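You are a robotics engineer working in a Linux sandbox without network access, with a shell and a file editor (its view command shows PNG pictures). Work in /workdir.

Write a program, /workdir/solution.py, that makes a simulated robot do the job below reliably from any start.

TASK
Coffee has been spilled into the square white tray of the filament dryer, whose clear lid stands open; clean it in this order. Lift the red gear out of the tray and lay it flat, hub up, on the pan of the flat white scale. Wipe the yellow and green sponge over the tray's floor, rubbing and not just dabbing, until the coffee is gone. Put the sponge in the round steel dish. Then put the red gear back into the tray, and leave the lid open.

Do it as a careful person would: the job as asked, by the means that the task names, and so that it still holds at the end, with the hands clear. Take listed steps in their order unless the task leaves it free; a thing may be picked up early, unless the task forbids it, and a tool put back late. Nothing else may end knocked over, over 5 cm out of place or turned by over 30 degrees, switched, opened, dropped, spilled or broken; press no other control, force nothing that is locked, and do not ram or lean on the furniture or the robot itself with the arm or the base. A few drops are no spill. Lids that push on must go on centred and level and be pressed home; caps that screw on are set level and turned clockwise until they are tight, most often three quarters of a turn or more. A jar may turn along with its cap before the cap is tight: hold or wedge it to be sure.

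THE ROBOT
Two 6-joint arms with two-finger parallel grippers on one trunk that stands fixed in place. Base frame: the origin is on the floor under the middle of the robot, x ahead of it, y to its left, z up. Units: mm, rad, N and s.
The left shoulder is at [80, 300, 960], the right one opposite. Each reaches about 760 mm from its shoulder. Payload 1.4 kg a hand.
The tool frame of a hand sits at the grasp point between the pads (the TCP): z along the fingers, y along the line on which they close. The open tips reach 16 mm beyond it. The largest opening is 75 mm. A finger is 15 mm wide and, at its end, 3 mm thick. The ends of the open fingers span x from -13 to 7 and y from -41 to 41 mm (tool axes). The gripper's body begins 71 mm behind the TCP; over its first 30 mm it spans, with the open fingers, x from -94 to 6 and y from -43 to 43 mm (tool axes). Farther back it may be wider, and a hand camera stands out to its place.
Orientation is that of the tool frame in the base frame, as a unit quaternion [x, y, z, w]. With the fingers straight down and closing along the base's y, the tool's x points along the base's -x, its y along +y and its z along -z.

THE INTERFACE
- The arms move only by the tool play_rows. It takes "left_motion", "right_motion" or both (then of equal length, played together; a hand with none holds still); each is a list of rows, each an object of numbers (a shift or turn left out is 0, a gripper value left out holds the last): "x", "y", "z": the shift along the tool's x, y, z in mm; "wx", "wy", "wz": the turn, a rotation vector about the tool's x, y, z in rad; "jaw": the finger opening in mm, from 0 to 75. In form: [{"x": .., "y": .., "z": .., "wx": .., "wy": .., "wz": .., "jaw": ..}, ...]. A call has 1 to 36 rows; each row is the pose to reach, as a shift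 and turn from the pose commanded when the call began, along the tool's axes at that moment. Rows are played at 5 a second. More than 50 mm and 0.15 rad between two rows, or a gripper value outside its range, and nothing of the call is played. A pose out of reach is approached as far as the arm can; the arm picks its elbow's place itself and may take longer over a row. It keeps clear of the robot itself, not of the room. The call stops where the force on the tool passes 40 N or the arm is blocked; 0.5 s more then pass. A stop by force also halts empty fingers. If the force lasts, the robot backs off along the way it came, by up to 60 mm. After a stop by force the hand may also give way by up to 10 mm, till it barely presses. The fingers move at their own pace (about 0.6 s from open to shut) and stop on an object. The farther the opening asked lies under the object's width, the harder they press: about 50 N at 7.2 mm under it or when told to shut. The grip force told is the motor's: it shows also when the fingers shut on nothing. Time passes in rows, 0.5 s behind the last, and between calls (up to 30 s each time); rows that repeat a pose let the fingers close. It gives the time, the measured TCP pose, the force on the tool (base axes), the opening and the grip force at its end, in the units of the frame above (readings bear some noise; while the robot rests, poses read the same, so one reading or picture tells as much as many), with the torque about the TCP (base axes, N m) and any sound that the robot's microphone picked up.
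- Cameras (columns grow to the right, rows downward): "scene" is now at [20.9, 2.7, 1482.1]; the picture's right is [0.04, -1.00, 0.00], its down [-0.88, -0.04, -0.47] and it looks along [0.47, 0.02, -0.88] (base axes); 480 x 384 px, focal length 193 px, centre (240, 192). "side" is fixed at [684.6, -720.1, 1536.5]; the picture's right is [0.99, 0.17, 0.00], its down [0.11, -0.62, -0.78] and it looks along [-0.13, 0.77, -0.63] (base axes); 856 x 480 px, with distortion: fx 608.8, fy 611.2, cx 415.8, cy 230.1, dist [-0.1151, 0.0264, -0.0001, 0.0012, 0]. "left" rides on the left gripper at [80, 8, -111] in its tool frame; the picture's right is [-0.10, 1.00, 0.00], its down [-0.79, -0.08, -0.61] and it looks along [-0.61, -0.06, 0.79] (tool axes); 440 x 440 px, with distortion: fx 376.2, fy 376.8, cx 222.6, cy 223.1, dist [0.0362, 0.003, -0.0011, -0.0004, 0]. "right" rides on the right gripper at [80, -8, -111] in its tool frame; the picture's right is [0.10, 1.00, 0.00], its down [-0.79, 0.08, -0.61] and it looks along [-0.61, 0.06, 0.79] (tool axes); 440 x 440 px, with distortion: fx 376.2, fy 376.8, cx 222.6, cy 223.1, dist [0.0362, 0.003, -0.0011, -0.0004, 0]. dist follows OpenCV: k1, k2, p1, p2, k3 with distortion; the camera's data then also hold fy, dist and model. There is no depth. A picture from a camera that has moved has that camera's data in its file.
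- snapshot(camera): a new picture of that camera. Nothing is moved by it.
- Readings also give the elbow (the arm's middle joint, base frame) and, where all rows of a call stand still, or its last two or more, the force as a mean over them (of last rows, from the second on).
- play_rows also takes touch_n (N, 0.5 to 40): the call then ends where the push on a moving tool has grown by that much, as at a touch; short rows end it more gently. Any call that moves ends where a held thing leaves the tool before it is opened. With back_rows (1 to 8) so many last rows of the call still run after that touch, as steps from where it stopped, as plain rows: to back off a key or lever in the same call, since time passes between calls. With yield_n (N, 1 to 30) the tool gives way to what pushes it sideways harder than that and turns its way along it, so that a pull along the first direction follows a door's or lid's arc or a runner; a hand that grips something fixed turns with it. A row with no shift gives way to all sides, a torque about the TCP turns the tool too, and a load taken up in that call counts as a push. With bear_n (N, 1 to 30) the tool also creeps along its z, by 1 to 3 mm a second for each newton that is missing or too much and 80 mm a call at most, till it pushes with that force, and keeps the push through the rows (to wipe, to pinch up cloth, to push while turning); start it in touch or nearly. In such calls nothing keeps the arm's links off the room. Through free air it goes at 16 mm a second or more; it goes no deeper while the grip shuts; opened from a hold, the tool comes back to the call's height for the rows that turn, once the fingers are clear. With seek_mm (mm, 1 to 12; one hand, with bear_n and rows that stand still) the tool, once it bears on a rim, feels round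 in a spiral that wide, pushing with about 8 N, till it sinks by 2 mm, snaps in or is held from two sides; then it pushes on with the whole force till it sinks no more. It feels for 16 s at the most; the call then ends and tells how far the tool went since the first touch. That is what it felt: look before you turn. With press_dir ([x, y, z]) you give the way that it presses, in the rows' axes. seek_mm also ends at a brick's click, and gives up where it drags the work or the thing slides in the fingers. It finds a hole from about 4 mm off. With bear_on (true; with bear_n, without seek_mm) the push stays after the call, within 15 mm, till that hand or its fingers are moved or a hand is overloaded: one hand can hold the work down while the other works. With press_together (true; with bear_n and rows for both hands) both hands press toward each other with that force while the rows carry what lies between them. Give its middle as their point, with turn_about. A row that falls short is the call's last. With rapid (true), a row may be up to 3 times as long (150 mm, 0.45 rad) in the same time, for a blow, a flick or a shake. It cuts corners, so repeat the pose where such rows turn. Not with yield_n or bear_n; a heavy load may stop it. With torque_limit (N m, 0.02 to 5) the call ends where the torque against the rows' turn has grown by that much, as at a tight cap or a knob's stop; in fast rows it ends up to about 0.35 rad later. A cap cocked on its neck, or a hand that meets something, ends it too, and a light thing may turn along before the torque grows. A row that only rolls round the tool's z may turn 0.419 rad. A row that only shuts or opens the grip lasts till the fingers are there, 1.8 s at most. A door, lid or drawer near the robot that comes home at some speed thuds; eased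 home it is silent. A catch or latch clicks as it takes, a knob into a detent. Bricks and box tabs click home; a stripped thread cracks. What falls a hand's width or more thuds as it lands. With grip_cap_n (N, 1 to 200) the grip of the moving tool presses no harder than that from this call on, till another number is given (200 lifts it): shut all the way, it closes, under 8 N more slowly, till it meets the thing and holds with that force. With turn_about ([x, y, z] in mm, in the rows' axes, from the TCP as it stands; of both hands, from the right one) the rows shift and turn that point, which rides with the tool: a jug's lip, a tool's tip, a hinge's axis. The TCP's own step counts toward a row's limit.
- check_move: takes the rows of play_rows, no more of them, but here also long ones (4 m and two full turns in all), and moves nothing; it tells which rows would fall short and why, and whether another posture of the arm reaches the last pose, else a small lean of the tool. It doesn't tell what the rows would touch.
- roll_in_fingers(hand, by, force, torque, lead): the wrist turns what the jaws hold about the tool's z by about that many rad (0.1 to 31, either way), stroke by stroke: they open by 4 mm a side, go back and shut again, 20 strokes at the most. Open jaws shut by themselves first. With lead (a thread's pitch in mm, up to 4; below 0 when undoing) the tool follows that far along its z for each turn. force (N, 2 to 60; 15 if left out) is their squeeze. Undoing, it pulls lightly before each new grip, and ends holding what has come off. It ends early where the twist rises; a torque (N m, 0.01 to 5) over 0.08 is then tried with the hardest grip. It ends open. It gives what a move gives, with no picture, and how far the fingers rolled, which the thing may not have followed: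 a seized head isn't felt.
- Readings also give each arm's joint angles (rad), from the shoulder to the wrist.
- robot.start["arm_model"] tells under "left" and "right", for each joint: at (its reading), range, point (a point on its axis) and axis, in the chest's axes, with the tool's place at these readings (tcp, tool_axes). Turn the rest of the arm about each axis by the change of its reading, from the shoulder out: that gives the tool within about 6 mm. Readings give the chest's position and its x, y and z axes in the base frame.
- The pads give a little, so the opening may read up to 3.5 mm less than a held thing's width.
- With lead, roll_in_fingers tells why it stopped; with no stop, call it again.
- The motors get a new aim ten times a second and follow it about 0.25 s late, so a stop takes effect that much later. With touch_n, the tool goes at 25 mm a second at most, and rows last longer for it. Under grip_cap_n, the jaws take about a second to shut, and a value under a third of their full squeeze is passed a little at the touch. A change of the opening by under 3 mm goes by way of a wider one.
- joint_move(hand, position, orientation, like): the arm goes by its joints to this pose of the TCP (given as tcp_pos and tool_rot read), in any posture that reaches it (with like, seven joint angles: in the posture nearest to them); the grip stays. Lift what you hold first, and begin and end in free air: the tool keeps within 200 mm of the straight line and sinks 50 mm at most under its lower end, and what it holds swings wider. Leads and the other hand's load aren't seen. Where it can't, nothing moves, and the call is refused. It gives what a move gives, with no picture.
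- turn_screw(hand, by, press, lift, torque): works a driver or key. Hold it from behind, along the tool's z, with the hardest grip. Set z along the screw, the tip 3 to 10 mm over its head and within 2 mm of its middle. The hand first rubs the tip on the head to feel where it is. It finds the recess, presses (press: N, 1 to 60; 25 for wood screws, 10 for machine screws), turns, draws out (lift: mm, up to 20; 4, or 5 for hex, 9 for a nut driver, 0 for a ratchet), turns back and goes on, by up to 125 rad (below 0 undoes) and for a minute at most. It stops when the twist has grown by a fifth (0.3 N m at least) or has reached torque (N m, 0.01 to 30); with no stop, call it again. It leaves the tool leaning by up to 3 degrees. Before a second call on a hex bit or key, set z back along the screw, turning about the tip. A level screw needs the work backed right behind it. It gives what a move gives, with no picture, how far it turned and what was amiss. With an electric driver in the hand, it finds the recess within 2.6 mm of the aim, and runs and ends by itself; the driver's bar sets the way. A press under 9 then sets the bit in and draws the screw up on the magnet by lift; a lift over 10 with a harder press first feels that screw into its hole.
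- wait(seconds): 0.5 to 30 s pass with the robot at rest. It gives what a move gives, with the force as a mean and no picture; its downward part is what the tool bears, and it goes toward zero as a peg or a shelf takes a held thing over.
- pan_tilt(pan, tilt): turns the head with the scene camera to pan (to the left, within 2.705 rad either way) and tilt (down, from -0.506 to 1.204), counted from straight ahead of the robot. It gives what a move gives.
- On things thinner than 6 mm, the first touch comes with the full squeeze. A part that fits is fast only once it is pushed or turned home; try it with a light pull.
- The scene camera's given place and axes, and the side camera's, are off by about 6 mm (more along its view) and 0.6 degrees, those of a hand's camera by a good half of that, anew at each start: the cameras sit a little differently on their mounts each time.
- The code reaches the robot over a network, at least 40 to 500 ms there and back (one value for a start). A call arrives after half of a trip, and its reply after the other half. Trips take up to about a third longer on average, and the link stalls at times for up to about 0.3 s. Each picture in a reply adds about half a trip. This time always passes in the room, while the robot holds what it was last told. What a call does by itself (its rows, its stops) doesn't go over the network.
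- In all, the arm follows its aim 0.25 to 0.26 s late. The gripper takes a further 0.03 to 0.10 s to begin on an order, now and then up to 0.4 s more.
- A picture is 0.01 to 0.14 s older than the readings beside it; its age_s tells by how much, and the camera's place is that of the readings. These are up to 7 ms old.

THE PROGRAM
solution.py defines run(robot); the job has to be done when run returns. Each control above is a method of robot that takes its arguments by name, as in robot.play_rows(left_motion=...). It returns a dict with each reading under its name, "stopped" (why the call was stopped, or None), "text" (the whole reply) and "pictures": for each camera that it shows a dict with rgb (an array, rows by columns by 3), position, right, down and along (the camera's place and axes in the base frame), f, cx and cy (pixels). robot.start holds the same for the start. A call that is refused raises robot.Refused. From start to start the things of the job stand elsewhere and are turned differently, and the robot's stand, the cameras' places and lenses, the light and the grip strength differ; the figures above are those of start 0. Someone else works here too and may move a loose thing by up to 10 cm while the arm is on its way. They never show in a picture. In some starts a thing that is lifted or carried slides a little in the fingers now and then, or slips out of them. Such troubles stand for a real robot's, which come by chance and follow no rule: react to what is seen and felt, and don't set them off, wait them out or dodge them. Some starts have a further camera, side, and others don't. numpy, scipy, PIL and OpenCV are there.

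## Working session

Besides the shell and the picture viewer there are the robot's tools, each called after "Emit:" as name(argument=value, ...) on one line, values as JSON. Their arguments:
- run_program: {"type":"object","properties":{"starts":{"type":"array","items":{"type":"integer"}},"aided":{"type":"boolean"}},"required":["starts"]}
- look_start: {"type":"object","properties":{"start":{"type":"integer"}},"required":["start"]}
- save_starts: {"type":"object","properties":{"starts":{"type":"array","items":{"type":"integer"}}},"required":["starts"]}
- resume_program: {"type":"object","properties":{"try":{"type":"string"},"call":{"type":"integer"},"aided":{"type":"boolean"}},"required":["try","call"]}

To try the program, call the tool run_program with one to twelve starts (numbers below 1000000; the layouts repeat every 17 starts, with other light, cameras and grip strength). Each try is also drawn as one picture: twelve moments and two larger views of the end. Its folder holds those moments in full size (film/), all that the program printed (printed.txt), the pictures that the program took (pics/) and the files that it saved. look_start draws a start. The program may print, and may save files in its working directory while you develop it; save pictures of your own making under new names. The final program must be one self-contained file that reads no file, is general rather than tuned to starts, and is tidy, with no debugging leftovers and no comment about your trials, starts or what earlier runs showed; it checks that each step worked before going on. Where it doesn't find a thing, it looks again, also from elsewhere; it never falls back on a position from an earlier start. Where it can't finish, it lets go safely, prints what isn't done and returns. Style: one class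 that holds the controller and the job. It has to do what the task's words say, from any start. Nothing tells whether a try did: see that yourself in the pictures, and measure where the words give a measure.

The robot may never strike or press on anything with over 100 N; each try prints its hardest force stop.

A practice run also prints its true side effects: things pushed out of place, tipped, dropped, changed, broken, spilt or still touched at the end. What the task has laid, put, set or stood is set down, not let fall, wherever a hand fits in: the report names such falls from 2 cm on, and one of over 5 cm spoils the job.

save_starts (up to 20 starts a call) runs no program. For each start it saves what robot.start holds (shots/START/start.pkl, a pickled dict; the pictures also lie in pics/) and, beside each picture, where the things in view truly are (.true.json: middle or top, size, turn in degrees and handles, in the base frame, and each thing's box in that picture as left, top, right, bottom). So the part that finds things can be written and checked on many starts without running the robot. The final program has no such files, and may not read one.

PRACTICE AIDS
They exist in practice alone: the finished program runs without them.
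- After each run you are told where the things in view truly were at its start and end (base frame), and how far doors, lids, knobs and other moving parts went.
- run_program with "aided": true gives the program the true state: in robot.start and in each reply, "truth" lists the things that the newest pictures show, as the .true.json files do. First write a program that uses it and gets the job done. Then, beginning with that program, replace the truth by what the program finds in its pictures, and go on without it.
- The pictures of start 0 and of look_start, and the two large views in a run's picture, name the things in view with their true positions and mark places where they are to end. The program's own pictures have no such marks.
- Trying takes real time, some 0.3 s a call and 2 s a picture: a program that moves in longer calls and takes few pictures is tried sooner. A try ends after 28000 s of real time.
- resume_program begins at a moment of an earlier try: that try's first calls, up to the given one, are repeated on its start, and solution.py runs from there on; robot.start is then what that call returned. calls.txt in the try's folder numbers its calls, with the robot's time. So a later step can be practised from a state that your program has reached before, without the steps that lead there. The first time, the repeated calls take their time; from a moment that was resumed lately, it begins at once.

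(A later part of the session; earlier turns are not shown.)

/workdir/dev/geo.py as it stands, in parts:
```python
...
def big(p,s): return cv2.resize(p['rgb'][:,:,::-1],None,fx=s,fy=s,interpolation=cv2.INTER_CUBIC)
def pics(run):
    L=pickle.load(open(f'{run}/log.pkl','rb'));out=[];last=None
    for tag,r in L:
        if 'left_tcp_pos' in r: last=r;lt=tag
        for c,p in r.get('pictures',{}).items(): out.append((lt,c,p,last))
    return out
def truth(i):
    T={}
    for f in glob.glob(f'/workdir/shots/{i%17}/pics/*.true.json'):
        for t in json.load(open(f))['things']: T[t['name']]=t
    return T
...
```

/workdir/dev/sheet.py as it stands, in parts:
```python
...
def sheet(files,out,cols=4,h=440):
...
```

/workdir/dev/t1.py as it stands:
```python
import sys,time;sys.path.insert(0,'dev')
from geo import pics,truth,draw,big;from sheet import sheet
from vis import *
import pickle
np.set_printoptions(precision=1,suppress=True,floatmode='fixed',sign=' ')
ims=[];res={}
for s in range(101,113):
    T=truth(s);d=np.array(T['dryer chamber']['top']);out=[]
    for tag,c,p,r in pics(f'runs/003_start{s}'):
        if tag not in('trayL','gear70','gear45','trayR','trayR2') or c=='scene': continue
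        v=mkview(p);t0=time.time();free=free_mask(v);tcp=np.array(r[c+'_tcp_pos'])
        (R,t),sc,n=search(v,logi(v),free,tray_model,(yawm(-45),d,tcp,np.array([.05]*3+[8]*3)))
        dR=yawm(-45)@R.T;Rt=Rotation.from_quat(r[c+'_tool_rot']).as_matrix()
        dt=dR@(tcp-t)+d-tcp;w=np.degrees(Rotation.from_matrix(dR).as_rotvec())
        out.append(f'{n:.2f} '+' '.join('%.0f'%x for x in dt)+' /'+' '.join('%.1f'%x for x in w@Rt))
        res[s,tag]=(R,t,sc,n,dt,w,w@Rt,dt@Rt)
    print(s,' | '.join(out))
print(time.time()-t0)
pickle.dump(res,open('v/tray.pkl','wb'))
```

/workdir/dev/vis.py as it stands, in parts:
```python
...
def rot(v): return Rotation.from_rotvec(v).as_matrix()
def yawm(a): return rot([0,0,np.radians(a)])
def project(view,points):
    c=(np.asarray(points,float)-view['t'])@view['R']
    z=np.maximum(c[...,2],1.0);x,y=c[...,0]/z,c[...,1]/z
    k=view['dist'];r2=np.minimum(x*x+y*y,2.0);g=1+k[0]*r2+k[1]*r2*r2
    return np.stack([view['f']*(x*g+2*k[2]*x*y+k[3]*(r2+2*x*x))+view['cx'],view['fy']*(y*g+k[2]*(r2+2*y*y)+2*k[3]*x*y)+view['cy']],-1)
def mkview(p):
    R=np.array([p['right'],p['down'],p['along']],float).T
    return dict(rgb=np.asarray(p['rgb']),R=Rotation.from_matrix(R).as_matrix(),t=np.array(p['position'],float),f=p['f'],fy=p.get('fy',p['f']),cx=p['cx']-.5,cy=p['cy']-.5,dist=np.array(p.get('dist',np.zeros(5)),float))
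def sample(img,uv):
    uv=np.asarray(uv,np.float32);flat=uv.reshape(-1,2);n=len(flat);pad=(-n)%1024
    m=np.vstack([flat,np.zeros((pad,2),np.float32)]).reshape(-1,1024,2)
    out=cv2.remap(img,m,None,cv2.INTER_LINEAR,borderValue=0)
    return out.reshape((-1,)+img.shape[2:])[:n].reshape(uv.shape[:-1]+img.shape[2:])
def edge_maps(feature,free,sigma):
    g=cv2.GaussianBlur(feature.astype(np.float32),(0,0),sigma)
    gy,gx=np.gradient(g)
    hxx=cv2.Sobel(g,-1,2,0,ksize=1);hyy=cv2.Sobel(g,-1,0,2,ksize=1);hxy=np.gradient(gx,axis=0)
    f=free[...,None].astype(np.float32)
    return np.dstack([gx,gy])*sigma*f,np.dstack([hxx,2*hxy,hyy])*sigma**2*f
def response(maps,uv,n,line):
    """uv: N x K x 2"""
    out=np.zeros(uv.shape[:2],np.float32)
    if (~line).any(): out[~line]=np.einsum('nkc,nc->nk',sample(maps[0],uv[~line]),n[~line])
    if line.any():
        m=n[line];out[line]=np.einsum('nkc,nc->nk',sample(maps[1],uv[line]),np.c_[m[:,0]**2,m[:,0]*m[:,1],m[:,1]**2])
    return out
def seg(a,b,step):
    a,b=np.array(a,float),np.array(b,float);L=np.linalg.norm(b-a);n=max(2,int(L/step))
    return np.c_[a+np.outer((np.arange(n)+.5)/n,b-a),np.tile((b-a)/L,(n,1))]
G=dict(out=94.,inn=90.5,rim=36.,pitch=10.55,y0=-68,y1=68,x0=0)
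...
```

View /workdir/v/a.png

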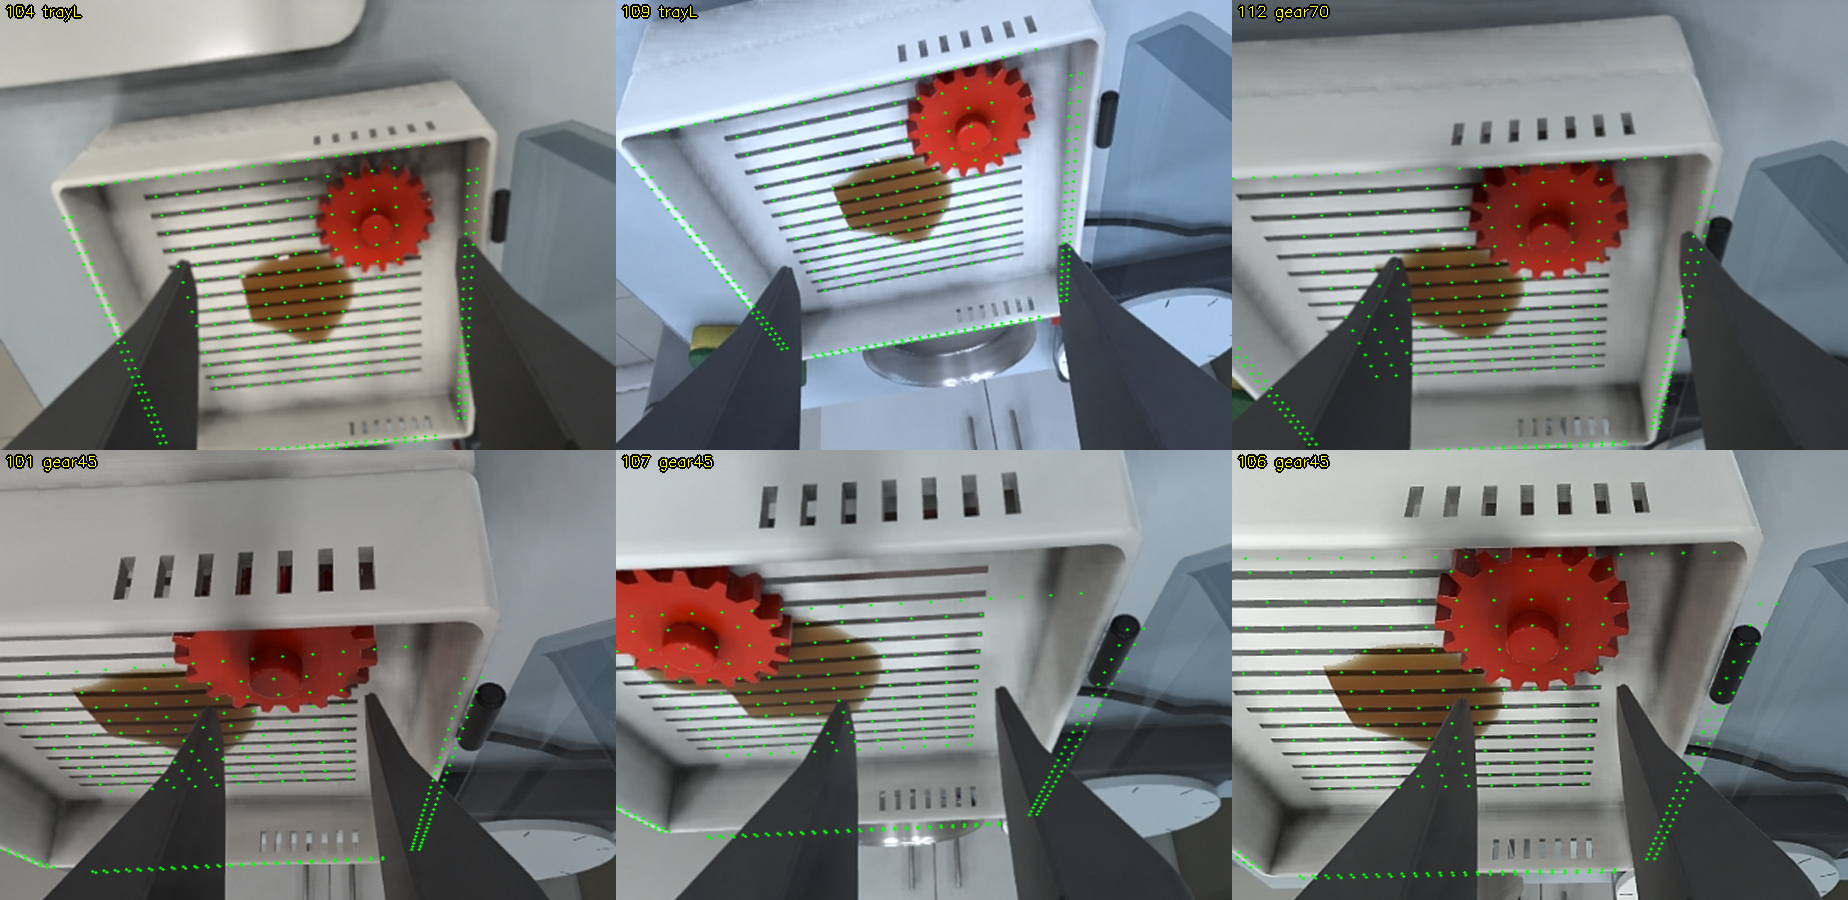

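```bash
cd /workdir; cat >> dev/vis.py <<'EOF'
STEP,LINE,END=0,1,2
def tray_model(eye,G=G):
    rows=[]
    for k in range(14):
        x=(k-6.5)*G['pitch'];s=seg([x,-66,0],[x,66,0],14)
        rows+=[np.c_[s,np.full(len(s),LINE)]]+[[[x,e*G['end'],0,0,e,0,END]] for e in(-1,1,-1,1)]
    floor=np.vstack(rows);over=floor[:,:3]+(eye-floor[:,:3])*G['rim']/eye[2]
    rows=[floor[np.abs(over[:,:2]).max(1)<G['inn']-2]]
    for a in (0,90,180,270):
        M=yawm(a);out=M[:,0]
        s=seg(M@[G['inn'],82,G['rim']],M@[G['inn'],-82,G['rim']],6);rows.append(np.c_[s,np.zeros(len(s))])
        if eye@out<G['out']:
            s=seg(M@[G['out'],-82,G['rim']],M@[G['out'],82,G['rim']],6);rows.append(np.c_[s,np.zeros(len(s))])
    return np.vstack(rows)
G['end']=70.
def place(view,model,R,t):
    P=model[:,:3]@R.T+t;uv=project(view,P);d=project(view,P+model[:,3:6]@R.T)-uv
    d/=np.linalg.norm(d,axis=1,keepdims=True)+1e-9
    return uv,np.where(model[:,6:]==END,d,np.c_[d[:,1],-d[:,0]])
def refine(view,maps,free,shape,pose,prior,spans,level=.02):
    R,t=pose;R0,t0,pivot,sig=prior
    for span in spans:
        model=shape((view['t']-t)@R);uv,n=place(view,model,R,t)
        ok=sample(free,uv)>.9
        if ok.sum()<20: return (R,t),-1e3,0
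        model,uv,n=model[ok],uv[ok],n[ok];line=model[:,6]==LINE
        off=np.linspace(-span,span,int(min(4*span,30))+1)
        r=response(maps,uv[:,None]+off[None,:,None]*n[:,None],n,line)
        peak=(r[:,1:-1]>=r[:,:-2])&(r[:,1:-1]>r[:,2:])
        w=np.where(peak,np.tanh(r[:,1:-1]/(3*level))*np.exp(-(off[1:-1]/span)**2),0)
        k=w.argmax(1);i=np.arange(len(k));a,b,c=r[i,k],r[i,k+1],r[i,k+2]
        good=(w[i,k]>0)&(b>level/3);wt=np.where(good,np.tanh(b/(1.5*level)),0)
        d=np.where(good,off[k+1]+(off[1]-off[0])/2*(a-c)/np.minimum(a-2*b+c,-1e-9),0)
        P=model[:,:3]@R.T+t;E=np.eye(3)[:,None]
        G3=((project(view,P+.1*E)-uv)*n).sum(2).T/.1
        at=t+R@R0.T@(pivot-t0)
        J=np.c_[np.cross(P-at,G3),G3]
        pull=np.r_[Rotation.from_matrix(R0@R.T).as_rotvec(),pivot-at];x=np.zeros(6)
        for _ in range(4):
            W=wt/(1+((d-J@x)/max(1.,span/2))**2)**2/max(1,span/4)**2
            x=np.linalg.solve(J.T@(W[:,None]*J)+np.diag(1/sig**2),J.T@(W*d)+pull/sig**2)
        R,t=rot(x[:3])@R,at+x[3:]+rot(x[:3])@(t-at)
    hit=wt*np.exp(-((d-J@x)/1.2)**2)
    return (R,t),hit.sum()-.3*len(hit)-.5*np.sum((pull/sig)**2),hit.mean()
def search(view,feature,free,shape,prior,reach=66,keep=3,level=.02):
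    R0,t0,pivot,sig=prior
    coarse,fine=edge_maps(feature,free,2.2),edge_maps(feature,free,1.3)
    g=np.arange(-reach,reach+1,3);shifts=np.stack(np.meshgrid(g,g),-1).reshape(-1,2)
    sight=t0-view['t'];cands=[(R0,t0)]
    for roll in(-.05,0,.05):
      for far in(-.06,0,.06):
        R,t=rot(roll*sight/np.linalg.norm(sight))@R0,t0+far*sight
        model=shape((view['t']-t)@R)[::2];uv,n=place(view,model,R,t);line=model[:,6]==LINE
        r=np.tanh(response(coarse,uv[:,None]+shifts[None],n,line)/(2*level))
        s=(np.maximum(r[~line],0).sum(0)+.5*np.abs(r[line]).sum(0)).reshape(len(g),-1).astype(np.float32)
        top=np.flatnonzero(s>=cv2.dilate(s,np.ones((3,3),np.uint8)))
        for sh in shifts[top[np.argsort(-s.ravel()[top])][:keep]]:
            cands.append((R,t+view['R'][:,:2]@sh*((t-view['t'])@view['R'][:,2])/view['f']))
    spans=(16,16,12,8,5,3,2)
    best=[refine(view,fine,free,shape,pose,prior,spans,level) for pose in cands]
    for _ in range(2):
        R,t=max(best,key=lambda b:b[1])[0]
        for d in ([1,0,0],[-1,0,0],[0,1,0],[0,-1,0],[0,0,0]):
            best.append(refine(view,fine,free,shape,(R,t+R@d*G['pitch']),prior,spans,level))
    return refine(view,fine,free,shape,max(best,key=lambda b:b[1])[0],prior,(3,2,2),level)
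EOF
python3 dev/t1.py
```

```text
101 0.75 2 7 -14 /1.8 3.8 -2.2 | 0.64 2 7 -16 /2.2 3.0 -2.6 | 0.66 3 11 -16 /1.9 2.9 -2.7 | 0.68 -1 1 4 /0.8 -0.2 -3.8 | 0.61 -1 0 3 /0.8 0.2 -3.9
102 0.80 -2 1 -1 /-1.3 1.3 -1.6 | 0.78 -2 0 -2 /-1.1 1.7 -1.8 | 0.76 -2 2 -1 /-1.4 1.8 -2.0 | 0.71 3 8 4 /0.7 -0.9 -1.2 | 0.64 1 1 2 /0.1 -2.1 -1.8
103 0.79 -2 2 -0 /-0.7 1.2 0.2 | 0.79 -2 2 -1 /-0.7 1.6 0.0 | 0.83 -1 5 1 /-1.1 2.0 -0.3 | 0.77 -2 3 2 /0.7 -1.6 0.1 | 0.63 -4 2 4 /1.1 -1.2 -0.2
104 0.76 -4 0 -0 /-0.0 1.8 1.7 | 0.73 -4 2 -2 /0.4 2.3 1.7 | 0.78 -3 4 -1 /0.2 2.5 1.5 | 0.77 -0 8 1 /1.4 -1.6 -3.1 | 0.65 -4 3 2 /1.1 -2.1 -3.6
105 0.81 -4 -1 -4 /0.5 1.7 -0.2 | 0.76 -4 -1 -4 /0.3 2.2 -0.6 | 0.76 -3 1 -5 /0.5 1.8 -0.8 | 0.72 2 -10 -9 /-0.5 4.4 2.4 | 0.69 3 -11 -13 /-0.3 4.4 2.4
106 0.83 -2 -1 -5 /-0.3 1.7 -4.1 | 0.80 -2 -2 -5 /-0.3 2.2 -4.5 | 0.76 -2 1 -5 /-0.4 1.8 -4.7 | 0.71 5 1 -5 /0.7 1.4 0.9 | 0.67 5 -0 -5 /0.9 1.6 1.0
107 0.79 -1 1 -6 /-0.3 2.3 -2.6 | 0.70 1 1 -6 /0.1 3.0 -2.6 | 0.73 1 4 -7 /-0.2 1.9 -2.9 | 0.67 1 -7 -3 /-1.5 1.7 0.2 | 0.64 2 -8 -4 /-1.1 2.3 0.2
108 0.83 -2 -2 3 /0.5 -3.1 0.6 | 0.78 -2 -1 5 /0.6 -3.0 0.8 | 0.72 -2 2 6 /0.1 -2.5 0.6 | 0.71 2 -7 -6 /0.7 2.0 -0.6 | 0.68 2 -9 -9 /0.8 1.9 -0.6
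109 0.79 -0 0 -2 /-1.8 0.9 5.3 | 0.56 -1 3 -6 /-0.9 -0.4 5.0 | 0.75 0 3 -2 /-1.8 1.1 4.9 | 0.76 7 4 1 /1.1 -0.1 -1.4 | 0.67 6 2 2 /1.2 0.0 -1.5
110 0.79 -5 -1 -3 /-2.4 -1.9 -0.7 | 0.77 -4 -1 -2 /-2.4 -1.5 -0.5 | 0.79 -4 1 -2 /-2.6 -1.6 -0.9 | 0.70 -0 -7 -7 /1.2 2.6 -1.0 | 0.67 -0 -8 -10 /1.2 2.6 -1.1
111 0.77 -3 -3 4 /0.0 -2.2 2.2 | 0.75 -3 -1 5 /0.1 -2.3 2.2 | 0.79 -3 1 4 /-0.0 -2.2 2.0 | 0.69 0 -5 -10 /1.5 5.1 2.8 | 0.71 1 -6 -14 /1.6 5.1 3.0
112 0.79 0 -2 -5 /-0.1 0.1 -2.1 | 0.71 -0 -2 -4 /-0.1 0.3 -2.1 | 0.80 1 1 -3 /-0.2 0.5 -2.3 | 0.70 -0 -5 -7 /2.2 3.6 -1.5 | 0.67 0 -5 -10 /2.1 3.7 -1.5
1.723952054977417
```

```bash
cd /workdir; cat >> dev/vis.py <<'EOF'
def hsv(view):
    h=cv2.cvtColor(cv2.GaussianBlur(view['rgb'].astype(np.float32),(0,0),.6)/255,cv2.COLOR_RGB2HSV)
    return h[...,0],h[...,1],h[...,2]
def red(view):
    h,s,v=hsv(view);return ((h<14)|(h>335))&(s>.45)&(v>.12)
def spongy(view):
    h,s,v=hsv(view);return (h>38)&(h<165)&(s>.3)&(v>.1)
def sights(view,uv):
    K=np.array([[view['f'],0,view['cx']],[0,view['fy'],view['cy']],[0,0,1]])
    n=cv2.undistortPoints(np.array(uv,float).reshape(-1,1,2),K,view['dist']).reshape(-1,2)
    return np.c_[n,np.ones(len(n))]
def ring(r,z,n=72,c=(0,0)):
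    a=np.arange(n)*2*np.pi/n;return np.c_[c[0]+r*np.cos(a),c[1]+r*np.sin(a),np.full(n,z)]
def gearpts(r=28.5,h=10,hub=8,top=18): return np.vstack([ring(r,0),ring(r,h),ring(hub,top,24)])
def spongepts(l=90,w=60,h=32,r=8,z0=0): return np.vstack([ring(r,z,24,(i*(l/2-r),j*(w/2-r))) for i in(-1,1) for j in(-1,1) for z in(z0,h)])
A=np.arange(72)*np.pi/36;DIRS=np.c_[np.cos(A),np.sin(A)]
def fingers(view):
    h,s,v=hsv(view)
    dark=cv2.morphologyEx(((v<.5*np.percentile(v,90))&(s<.35)).astype(np.uint8),cv2.MORPH_OPEN,np.ones((5,5),np.uint8))
    n,lab=cv2.connectedComponents(dark);return np.isin(lab,np.setdiff1d(lab[-5],[0]))
def support(view,blob,hidden):
    c=max(cv2.findContours(blob.astype(np.uint8),cv2.RETR_EXTERNAL,cv2.CHAIN_APPROX_NONE)[0],key=len)[:,0]
    d=sights(view,c)[:,:2]@DIRS.T*view['f'];k=d.argmax(0)
    h=hidden.astype(np.uint8);h[[0,-1]]=1;h[:,[0,-1]]=1;h=cv2.dilate(h,np.ones((7,7),np.uint8))
    return d.max(0)+.4,h[c[k,1],c[k,0]]==0
def sil(view,pts,R,t):
    c=(pts@R.T+t-view['t'])@view['R'];return ((c[:,:2]/c[:,2:])@DIRS.T).max(0)*view['f']
def fit_sil(view,sup,ok,pts,R0,t0,sig):
    x=np.zeros(6);sig=np.array(sig,float)
    res=lambda x:(sil(view,pts,rot(x[:3])@R0,t0+x[3:])-sup)[ok]
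    for soft in (30,20,12,8,5,3,2,1.5,1.2,1.2):
        r=res(x);J=np.stack([(res(x+e)-r)/e.sum() for e in np.diag([1e-4]*3+[.02]*3)],1)
        W=1/(1+(r/np.where(r>0,soft,3*soft))**2)**2
        x=x-np.linalg.solve(J.T@(W[:,None]*J)+np.diag(1/sig**2),J.T@(W*r)+x/sig**2)
    return rot(x[:3])@R0,t0+x[3:],res(x)
def biggest(m):
    n,lab,st,_=cv2.connectedComponentsWithStats(cv2.morphologyEx(m.astype(np.uint8),cv2.MORPH_OPEN,np.ones((2,2),np.uint8),anchor=(0,0)) if 0 else m.astype(np.uint8));return lab==1+st[1:,4].argmax()
EOF
cat > dev/t5.py <<'EOF'
import sys,time;sys.path.insert(0,'dev')
from geo import pics,truth,draw,big;from sheet import sheet
from vis import *
import pickle
res=pickle.load(open('v/tray.pkl','rb'));ims=[]
f=lambda a:' '.join('%.1f'%x for x in a)
SP=[]
for s in range(101,113):
    out=[];T=truth(s);tips=[]
    for tag,c,p,r in pics(f'runs/003_start{s}'):
        v=mkview(p)
        if tag in('trayL','gear70','gear45') and c!='scene':
            R,t=res[s,tag][:2];b=biggest(red(v));sup,ok=support(v,b,fingers(v))
            d=sights(v,np.argwhere(b)[:,::-1].mean(0))[0]@v['R'].T;g=v['t']+d*((t+R[:,2]*8-v['t'])@R[:,2])/(d@R[:,2])-8*R[:,2]
            Rg,tg,e=fit_sil(v,sup,ok,gearpts(),R,g,[.002]*3+[20]*3)
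            out.append(f((tg-t)@R)+' (%d)'%(np.abs(e)<1.5).sum())
        if tag.startswith('sponge') and c!='scene':
            w,dt=res[s,'trayR'][6],res[s,'trayR'][4];tcp=np.array(r['right_tcp_pos']);Rt=Rotation.from_quat(r['right_tool_rot']).as_matrix()
            dR=rot(Rt@np.radians(w));v['R']=dR@v['R'];v['t']=tcp+dt+dR@(v['t']-tcp)
            cs=np.array(T['sponge']['corners'])[:,:2];e=max([cs[1]-cs[0],cs[2]-cs[1]],key=np.linalg.norm)
            c0=np.r_[T['sponge']['centre'][:2],760];b=biggest(spongy(v));sup,ok=support(v,b,fingers(v))
            SP.append((v,sup,ok,yawm(np.degrees(np.arctan2(e[1],e[0]))),c0))
            if tag=='spongeLo' and s<109:
                im=big(p,1);cv2.drawContours(im,cv2.findContours(b.astype(np.uint8),0,1)[0],-1,(255,0,255));ims.append((str(s),im[:260,70:370]))
    print(s,' | '.join(out))
def allres(x):
    o=[]
    for i,(v,sup,ok,R,c) in enumerate(SP):
        y=x[4+6*i:10+6*i];o+=[(sil(v,spongepts(*x[:4]),rot(y[:3])@R,c+y[3:])-sup)[ok],y/[.015,.015,.015,4,4,4]]
    return np.concatenate(o)
q=least_squares(allres,np.r_[90,60,32,8,np.zeros(6*len(SP))],loss='soft_l1',max_nfev=15,x_scale=np.r_[1,1,1,1,[.01,.01,.01,1,1,1]*len(SP)])
print(q.x[:4],np.median(np.abs(q.fun)))
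for v,sup,ok,R,c in SP[:12]:
    Rs,ts,e=fit_sil(v,sup,ok,spongepts(*q.x[:4]),R,c,[.05]*3+[20]*3);print(f(ts-c),'/',f(np.degrees(Rotation.from_matrix(Rs@R.T).as_rotvec())),(np.abs(e)<1.5).sum(),len(e))
sheet(ims,'v/a.png',4,330)
EOF
python3 dev/t5.py
```

```text
101 -50.6 44.4 6.5 (57) | -49.4 45.1 1.9 (42) | -49.5 45.4 1.7 (43)
102 -50.4 44.4 7.3 (67) | -50.8 44.7 5.6 (54) | -50.3 44.8 6.0 (57)
103 -49.3 44.4 7.1 (72) | -49.7 44.8 5.6 (60) | -49.3 44.8 6.4 (64)
104 -48.6 44.6 7.1 (54) | -52.0 -2.8 12.3 (26) | -45.3 -6.3 6.1 (72)
105 -49.6 44.4 7.0 (66) | -50.4 44.5 6.0 (50) | -50.3 44.8 5.5 (57)
106 -49.3 44.2 6.5 (67) | -50.1 44.3 5.4 (53) | -50.2 44.6 5.2 (58)
107 -49.9 44.1 6.2 (58) | -41.4 -19.8 6.4 (49) | -36.9 -21.4 1.6 (39)
108 -53.5 43.8 8.1 (40) | -50.5 44.8 3.6 (40) | -50.0 44.5 3.8 (39)
109 -48.3 44.3 4.7 (57) | -50.4 45.3 2.1 (50) | -49.2 45.0 4.3 (41)
110 -49.5 44.3 7.5 (70) | -50.4 44.5 6.0 (59) | -50.0 44.6 5.9 (61)
111 -50.3 44.2 6.5 (58) | -50.5 45.0 4.3 (45) | -50.0 45.0 3.6 (45)
112 -51.2 44.5 9.7 (54) | -49.9 44.6 5.3 (58) | -52.0 45.1 7.9 (41)
[96.98194678 64.05847858 25.58764577  8.14012439] 0.2068771439735773
-1.5 -3.2 2.9 / 0.2 2.2 0.7 71 72
1.3 -3.1 2.9 / -0.2 -0.2 -0.1 72 72
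2.6 6.6 4.6 / 0.6 1.1 0.6 62 62
4.5 3.8 4.5 / 2.0 0.7 0.2 62 62
-2.2 -1.6 1.9 / -0.3 1.7 0.2 72 72
0.9 -1.1 0.1 / -1.6 -0.2 -0.1 72 72
-1.4 6.4 1.7 / -0.4 1.2 0.3 72 72
1.1 5.4 -0.8 / 0.8 -0.6 -0.4 72 72
3.2 -7.3 -3.3 / -1.6 1.9 0.5 72 72
4.5 -9.4 1.3 / -1.1 -0.7 0.1 72 72
7.4 0.5 2.5 / -1.8 -1.1 0.0 45 45
8.3 -2.7 2.5 / 0.6 -1.2 -0.3 68 68
```

View /workdir/v/a.png

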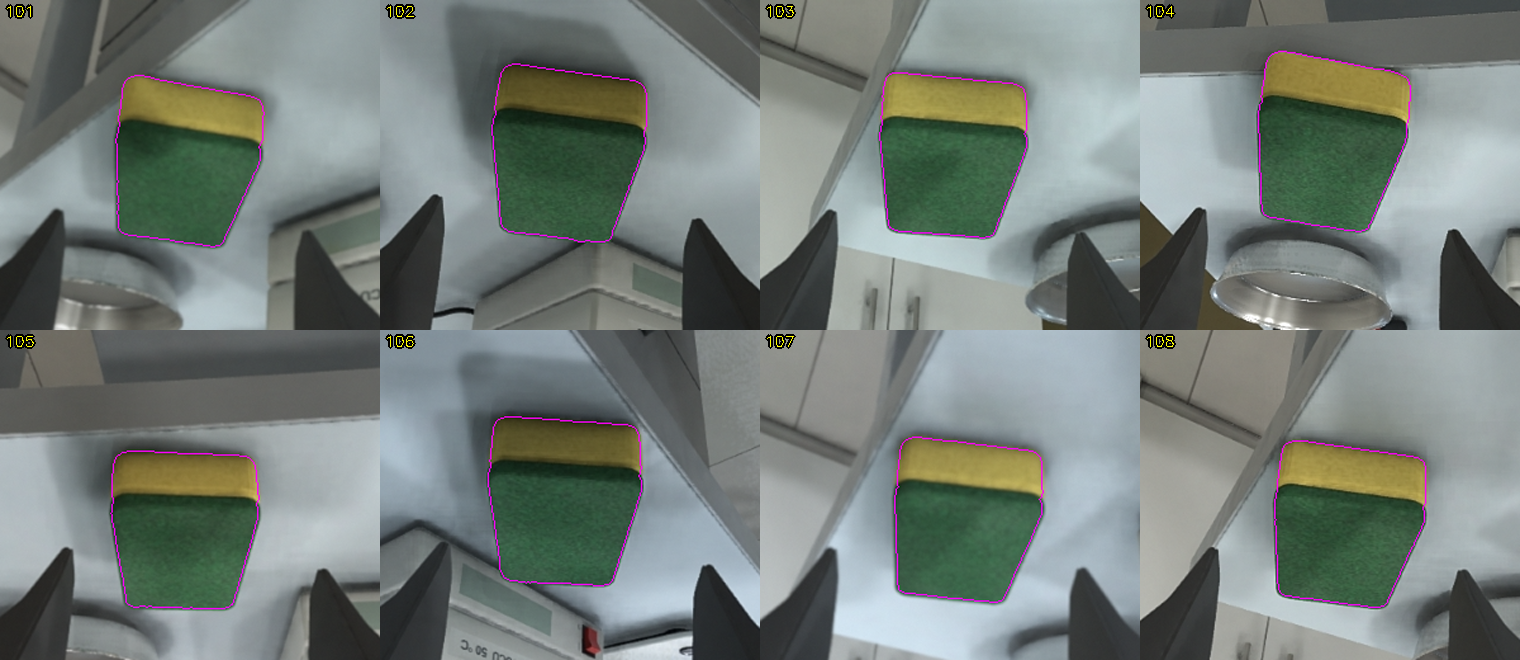

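```bash
cd /workdir; ls; ls dev runs; cat dev/kin.py; cat dev/base.py; cat dev/geo.py
```

```text
dev
pics
runs
shots
solution.py
start0
v
dev:
base.py
geo.py
kin.py
o1.py
o2.py
o3.py
sheet.py
t1.py
t2.py
t3.py
t4.py
t5.py
vis.py

runs:
002_start0
003_start101
003_start102
003_start103
003_start104
003_start105
003_start106
003_start107
003_start108
003_start109
003_start110
003_start111
003_start112
import numpy as np, pickle
from scipy.spatial.transform import Rotation as Rot
def fk(model,q,chest=(0,0,960.)):
    R=np.eye(3);t=np.zeros(3);pts=[]
    for a,p,ax,qq in zip(model['at'],model['point'],model['axis'],q):
        ax=np.array(ax,float);p=np.array(p,float)
        pts.append(R@p+t+chest)
        if np.linalg.norm(ax)<.5: continue
        r=Rot.from_rotvec(ax/np.linalg.norm(ax)*(qq-a)).as_matrix()
        t=t+R@(p-r@p);R=R@r
    return R@np.array(model['tcp'])+t+chest, R@np.array(model['tool_axes']).T, pts
def tool(psi,th,roll=0):
    """heading psi, outward tilt th, bank about the heading (deg)"""
    D=np.diag([-1.,1,-1])
    return (Rot.from_euler('z',psi,degrees=True)*Rot.from_euler('x',roll,degrees=True)*Rot.from_euler('y',-th,degrees=True)).as_matrix()@D
L1,L2,L3,L4,OFF=264.0,252.2,74.0,166.4,43.7
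def ik(hand,p,R):
    base=np.array([60.,300 if hand=='left' else -300,960])
    C=p-L4*R[:,2]-OFF*R[:,0]-base
    az=np.arctan2(C[1],C[0]);u=np.array([np.cos(az),np.sin(az),0]);n=np.array([-u[1],u[0],0])
    z=R[:,2];yaw=np.arcsin(z@n);d=z-(z@n)*n;d/=np.linalg.norm(d)
    W=C-L3*d;r=W@u-20;h=W[2];D=np.hypot(r,h)
    a5=np.cross(d,n)
    roll=np.arctan2(np.cross(a5,-R[:,0])@z,a5@-R[:,0])
    if D>=L1+L2: return dict(slack=L1+L2-D,yaw=np.degrees(yaw),roll=np.degrees(roll),pitch=None)
    e1=np.arctan2(h,r)+np.arccos((L1**2+D*D-L2**2)/(2*L1*D))
    e2=np.arctan2(h,r)-np.arccos((L2**2+D*D-L1**2)/(2*L2*D))
    e3=np.arctan2(d[2],d@u)
    return dict(slack=L1+L2-D,yaw=np.degrees(yaw),roll=np.degrees(roll),pitch=np.degrees(e2-e3),e1=np.degrees(e1),e2=np.degrees(e2))
if __name__=='__main__':
    for i in (0,3,11):
        s=pickle.load(open(f'shots/{i}/start.pkl','rb'))
        for h in('left','right'):
            m=s['arm_model'][h];p,R,pts=fk(m,s[h+'_joint angles'])
            print(h,np.round(p,1),s[h+'_tcp_pos'],s[h+'_joint angles'],np.degrees(s[h+'_joint angles']).round(1)); print(ik(h,p,R))
            P=np.array(m['point']);print(np.linalg.norm(P[3]-P[1]),np.linalg.norm(P[4]-P[3]))
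    print(np.degrees(m['range']))
import numpy as np, pickle, time
from scipy.spatial.transform import Rotation as Rot
def tool(psi,th,roll=0):
    D=np.diag([-1.,1,-1])
    return (Rot.from_euler('z',psi,degrees=True)*Rot.from_euler('x',roll,degrees=True)*Rot.from_euler('y',-th,degrees=True)).as_matrix()@D
class B:
    def __init__(s,robot):
        s.r=robot;s.last=robot.start;s.log=[('start',robot.start)]
        s.cmd={h:s.pose(h) for h in('left','right')}
    def pose(s,h):
        return np.array(s.last[h+'_tcp_pos'],float),Rot.from_quat(s.last[h+'_tool_rot']).as_matrix()
    def call(s,name,tag='',**k):
        t=time.time()
        rep=getattr(s.r,name)(**k)
        if 'left_tcp_pos' in rep: s.last=rep
        s.log.append((tag or name,rep));s.dt=time.time()-t
        return rep
    def go(s,h,p,R,jaw=None,step=25,rstep=.1,tag='',hold=1,**k):
        p0,R0=s.cmd[h];p=np.array(p,float)
        d=R0.T@(p-p0);w=Rot.from_matrix(R0.T@R).as_rotvec()
        n=int(max(1,np.ceil(np.linalg.norm(d)/step),np.ceil(np.linalg.norm(w)/rstep)))
        rows=[]
        for i in list(range(1,n+1))+[n]*hold:
            f=i/n;row=dict(zip(('x','y','z','wx','wy','wz'),map(float,np.r_[d*f,w*f])))
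            if jaw is not None: row['jaw']=jaw
            rows.append(row)
        rep=s.call('play_rows',tag,**{h+'_motion':rows},**k)
        s.cmd[h]=(p,R);pm,Rm=s.pose(h)
        print(tag,h,'t',rep['time_s'],'n',n,'err',np.round(pm-p,1),np.degrees(Rot.from_matrix(Rm@R.T).as_rotvec()).round(1),'F',rep[h+'_ft_force'],'open',rep[h+'_opening'],rep[h+'_grip_force'],'stop',rep['stopped'],list(rep.get('pictures',{})),'%.1fs'%s.dt)
        return rep
    def snap(s,c,tag=''):
        rep=s.call('snapshot',tag or c,camera=c);return rep
    def save(s):
        pickle.dump(s.log,open('log.pkl','wb'))
import numpy as np, cv2, pickle, json, glob
from scipy.spatial.transform import Rotation as Rot
def camRt(p): return np.array([p['right'],p['down'],p['along']],float).T, np.array(p['position'],float)
def proj(p,X,R=None,t=None):
    if R is None: R,t=camRt(p)
    c=(np.atleast_2d(X)-t)@R; x=c[:,0]/c[:,2];y=c[:,1]/c[:,2]
    k=p.get('dist',np.zeros(5));r2=x*x+y*y;g=1+k[0]*r2+k[1]*r2*r2
    xd=x*g+2*k[2]*x*y+k[3]*(r2+2*x*x);yd=y*g+k[2]*(r2+2*y*y)+2*k[3]*x*y
    return np.c_[p['f']*xd+p['cx'],p.get('fy',p['f'])*yd+p['cy']]
def rays(p,uv):
    K=np.array([[p['f'],0,p['cx']],[0,p.get('fy',p['f']),p['cy']],[0,0,1]])
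    n=cv2.undistortPoints(np.array(uv,float).reshape(-1,1,2),K,np.array(p.get('dist',np.zeros(5)),float)).reshape(-1,2)
    return np.c_[n,np.ones(len(n))]
def back(p,uv,z,R=None,t=None):
    if R is None: R,t=camRt(p)
    d=rays(p,uv)@R.T
    return t+d*((z-t[2])/d[:,2])[:,None]
def rect(c,sx,sy,yaw,z,n=20):
    a=np.radians(yaw);M=np.array([[np.cos(a),-np.sin(a)],[np.sin(a),np.cos(a)]])
    q=np.array([[-1,-1],[1,-1],[1,1],[-1,1],[-1,-1]])*[sx/2,sy/2]
    P=np.vstack([np.linspace(q[i],q[i+1],n) for i in range(4)])@M.T+c[:2]
    return np.c_[P,np.full(len(P),z)]
def circ(c,r,z,n=60):
    a=np.linspace(0,2*np.pi,n);return np.c_[c[0]+r*np.cos(a),c[1]+r*np.sin(a),np.full(n,z)]
def draw(im,uv,col,s):
    if np.abs(uv).max()<5000: cv2.polylines(im,[np.round(((uv+.5)*s-.5)*16).astype(np.int32)],False,col,1,cv2.LINE_AA,4)
def big(p,s): return cv2.resize(p['rgb'][:,:,::-1],None,fx=s,fy=s,interpolation=cv2.INTER_CUBIC)
def pics(run):
    L=pickle.load(open(f'{run}/log.pkl','rb'));out=[];last=None
    for tag,r in L:
        if 'left_tcp_pos' in r: last=r;lt=tag
        for c,p in r.get('pictures',{}).items(): out.append((lt,c,p,last))
    return out
def truth(i):
    T={}
    for f in glob.glob(f'/workdir/shots/{i%17}/pics/*.true.json'):
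        for t in json.load(open(f))['things']: T[t['name']]=t
    return T
def ortho(p,c,yaw,z,half,res,R=None,t=None):
    g=np.arange(-half,half+res/2,res);X,Y=np.meshgrid(g,-g);a=np.radians(yaw)
    P=np.c_[c[0]+X.ravel()*np.cos(a)-Y.ravel()*np.sin(a),c[1]+X.ravel()*np.sin(a)+Y.ravel()*np.cos(a),np.full(X.size,z)]
    uv=proj(p,P,R,t).astype(np.float32).reshape(*X.shape,2)
    return cv2.remap(p['rgb'][:,:,::-1].copy(),uv[...,0],uv[...,1],cv2.INTER_CUBIC)
def grid(im,half,res,step=20):
    for v in np.arange(-(half//step)*step,half+1,step):
        k=int(round((v+half)/res));cv2.line(im,(k,0),(k,6),(0,0,255));cv2.line(im,(0,k),(6,k),(0,0,255))
        cv2.putText(im,str(int(v)),(k-10,im.shape[0]-4),0,.33,(0,0,255))
    return im
```

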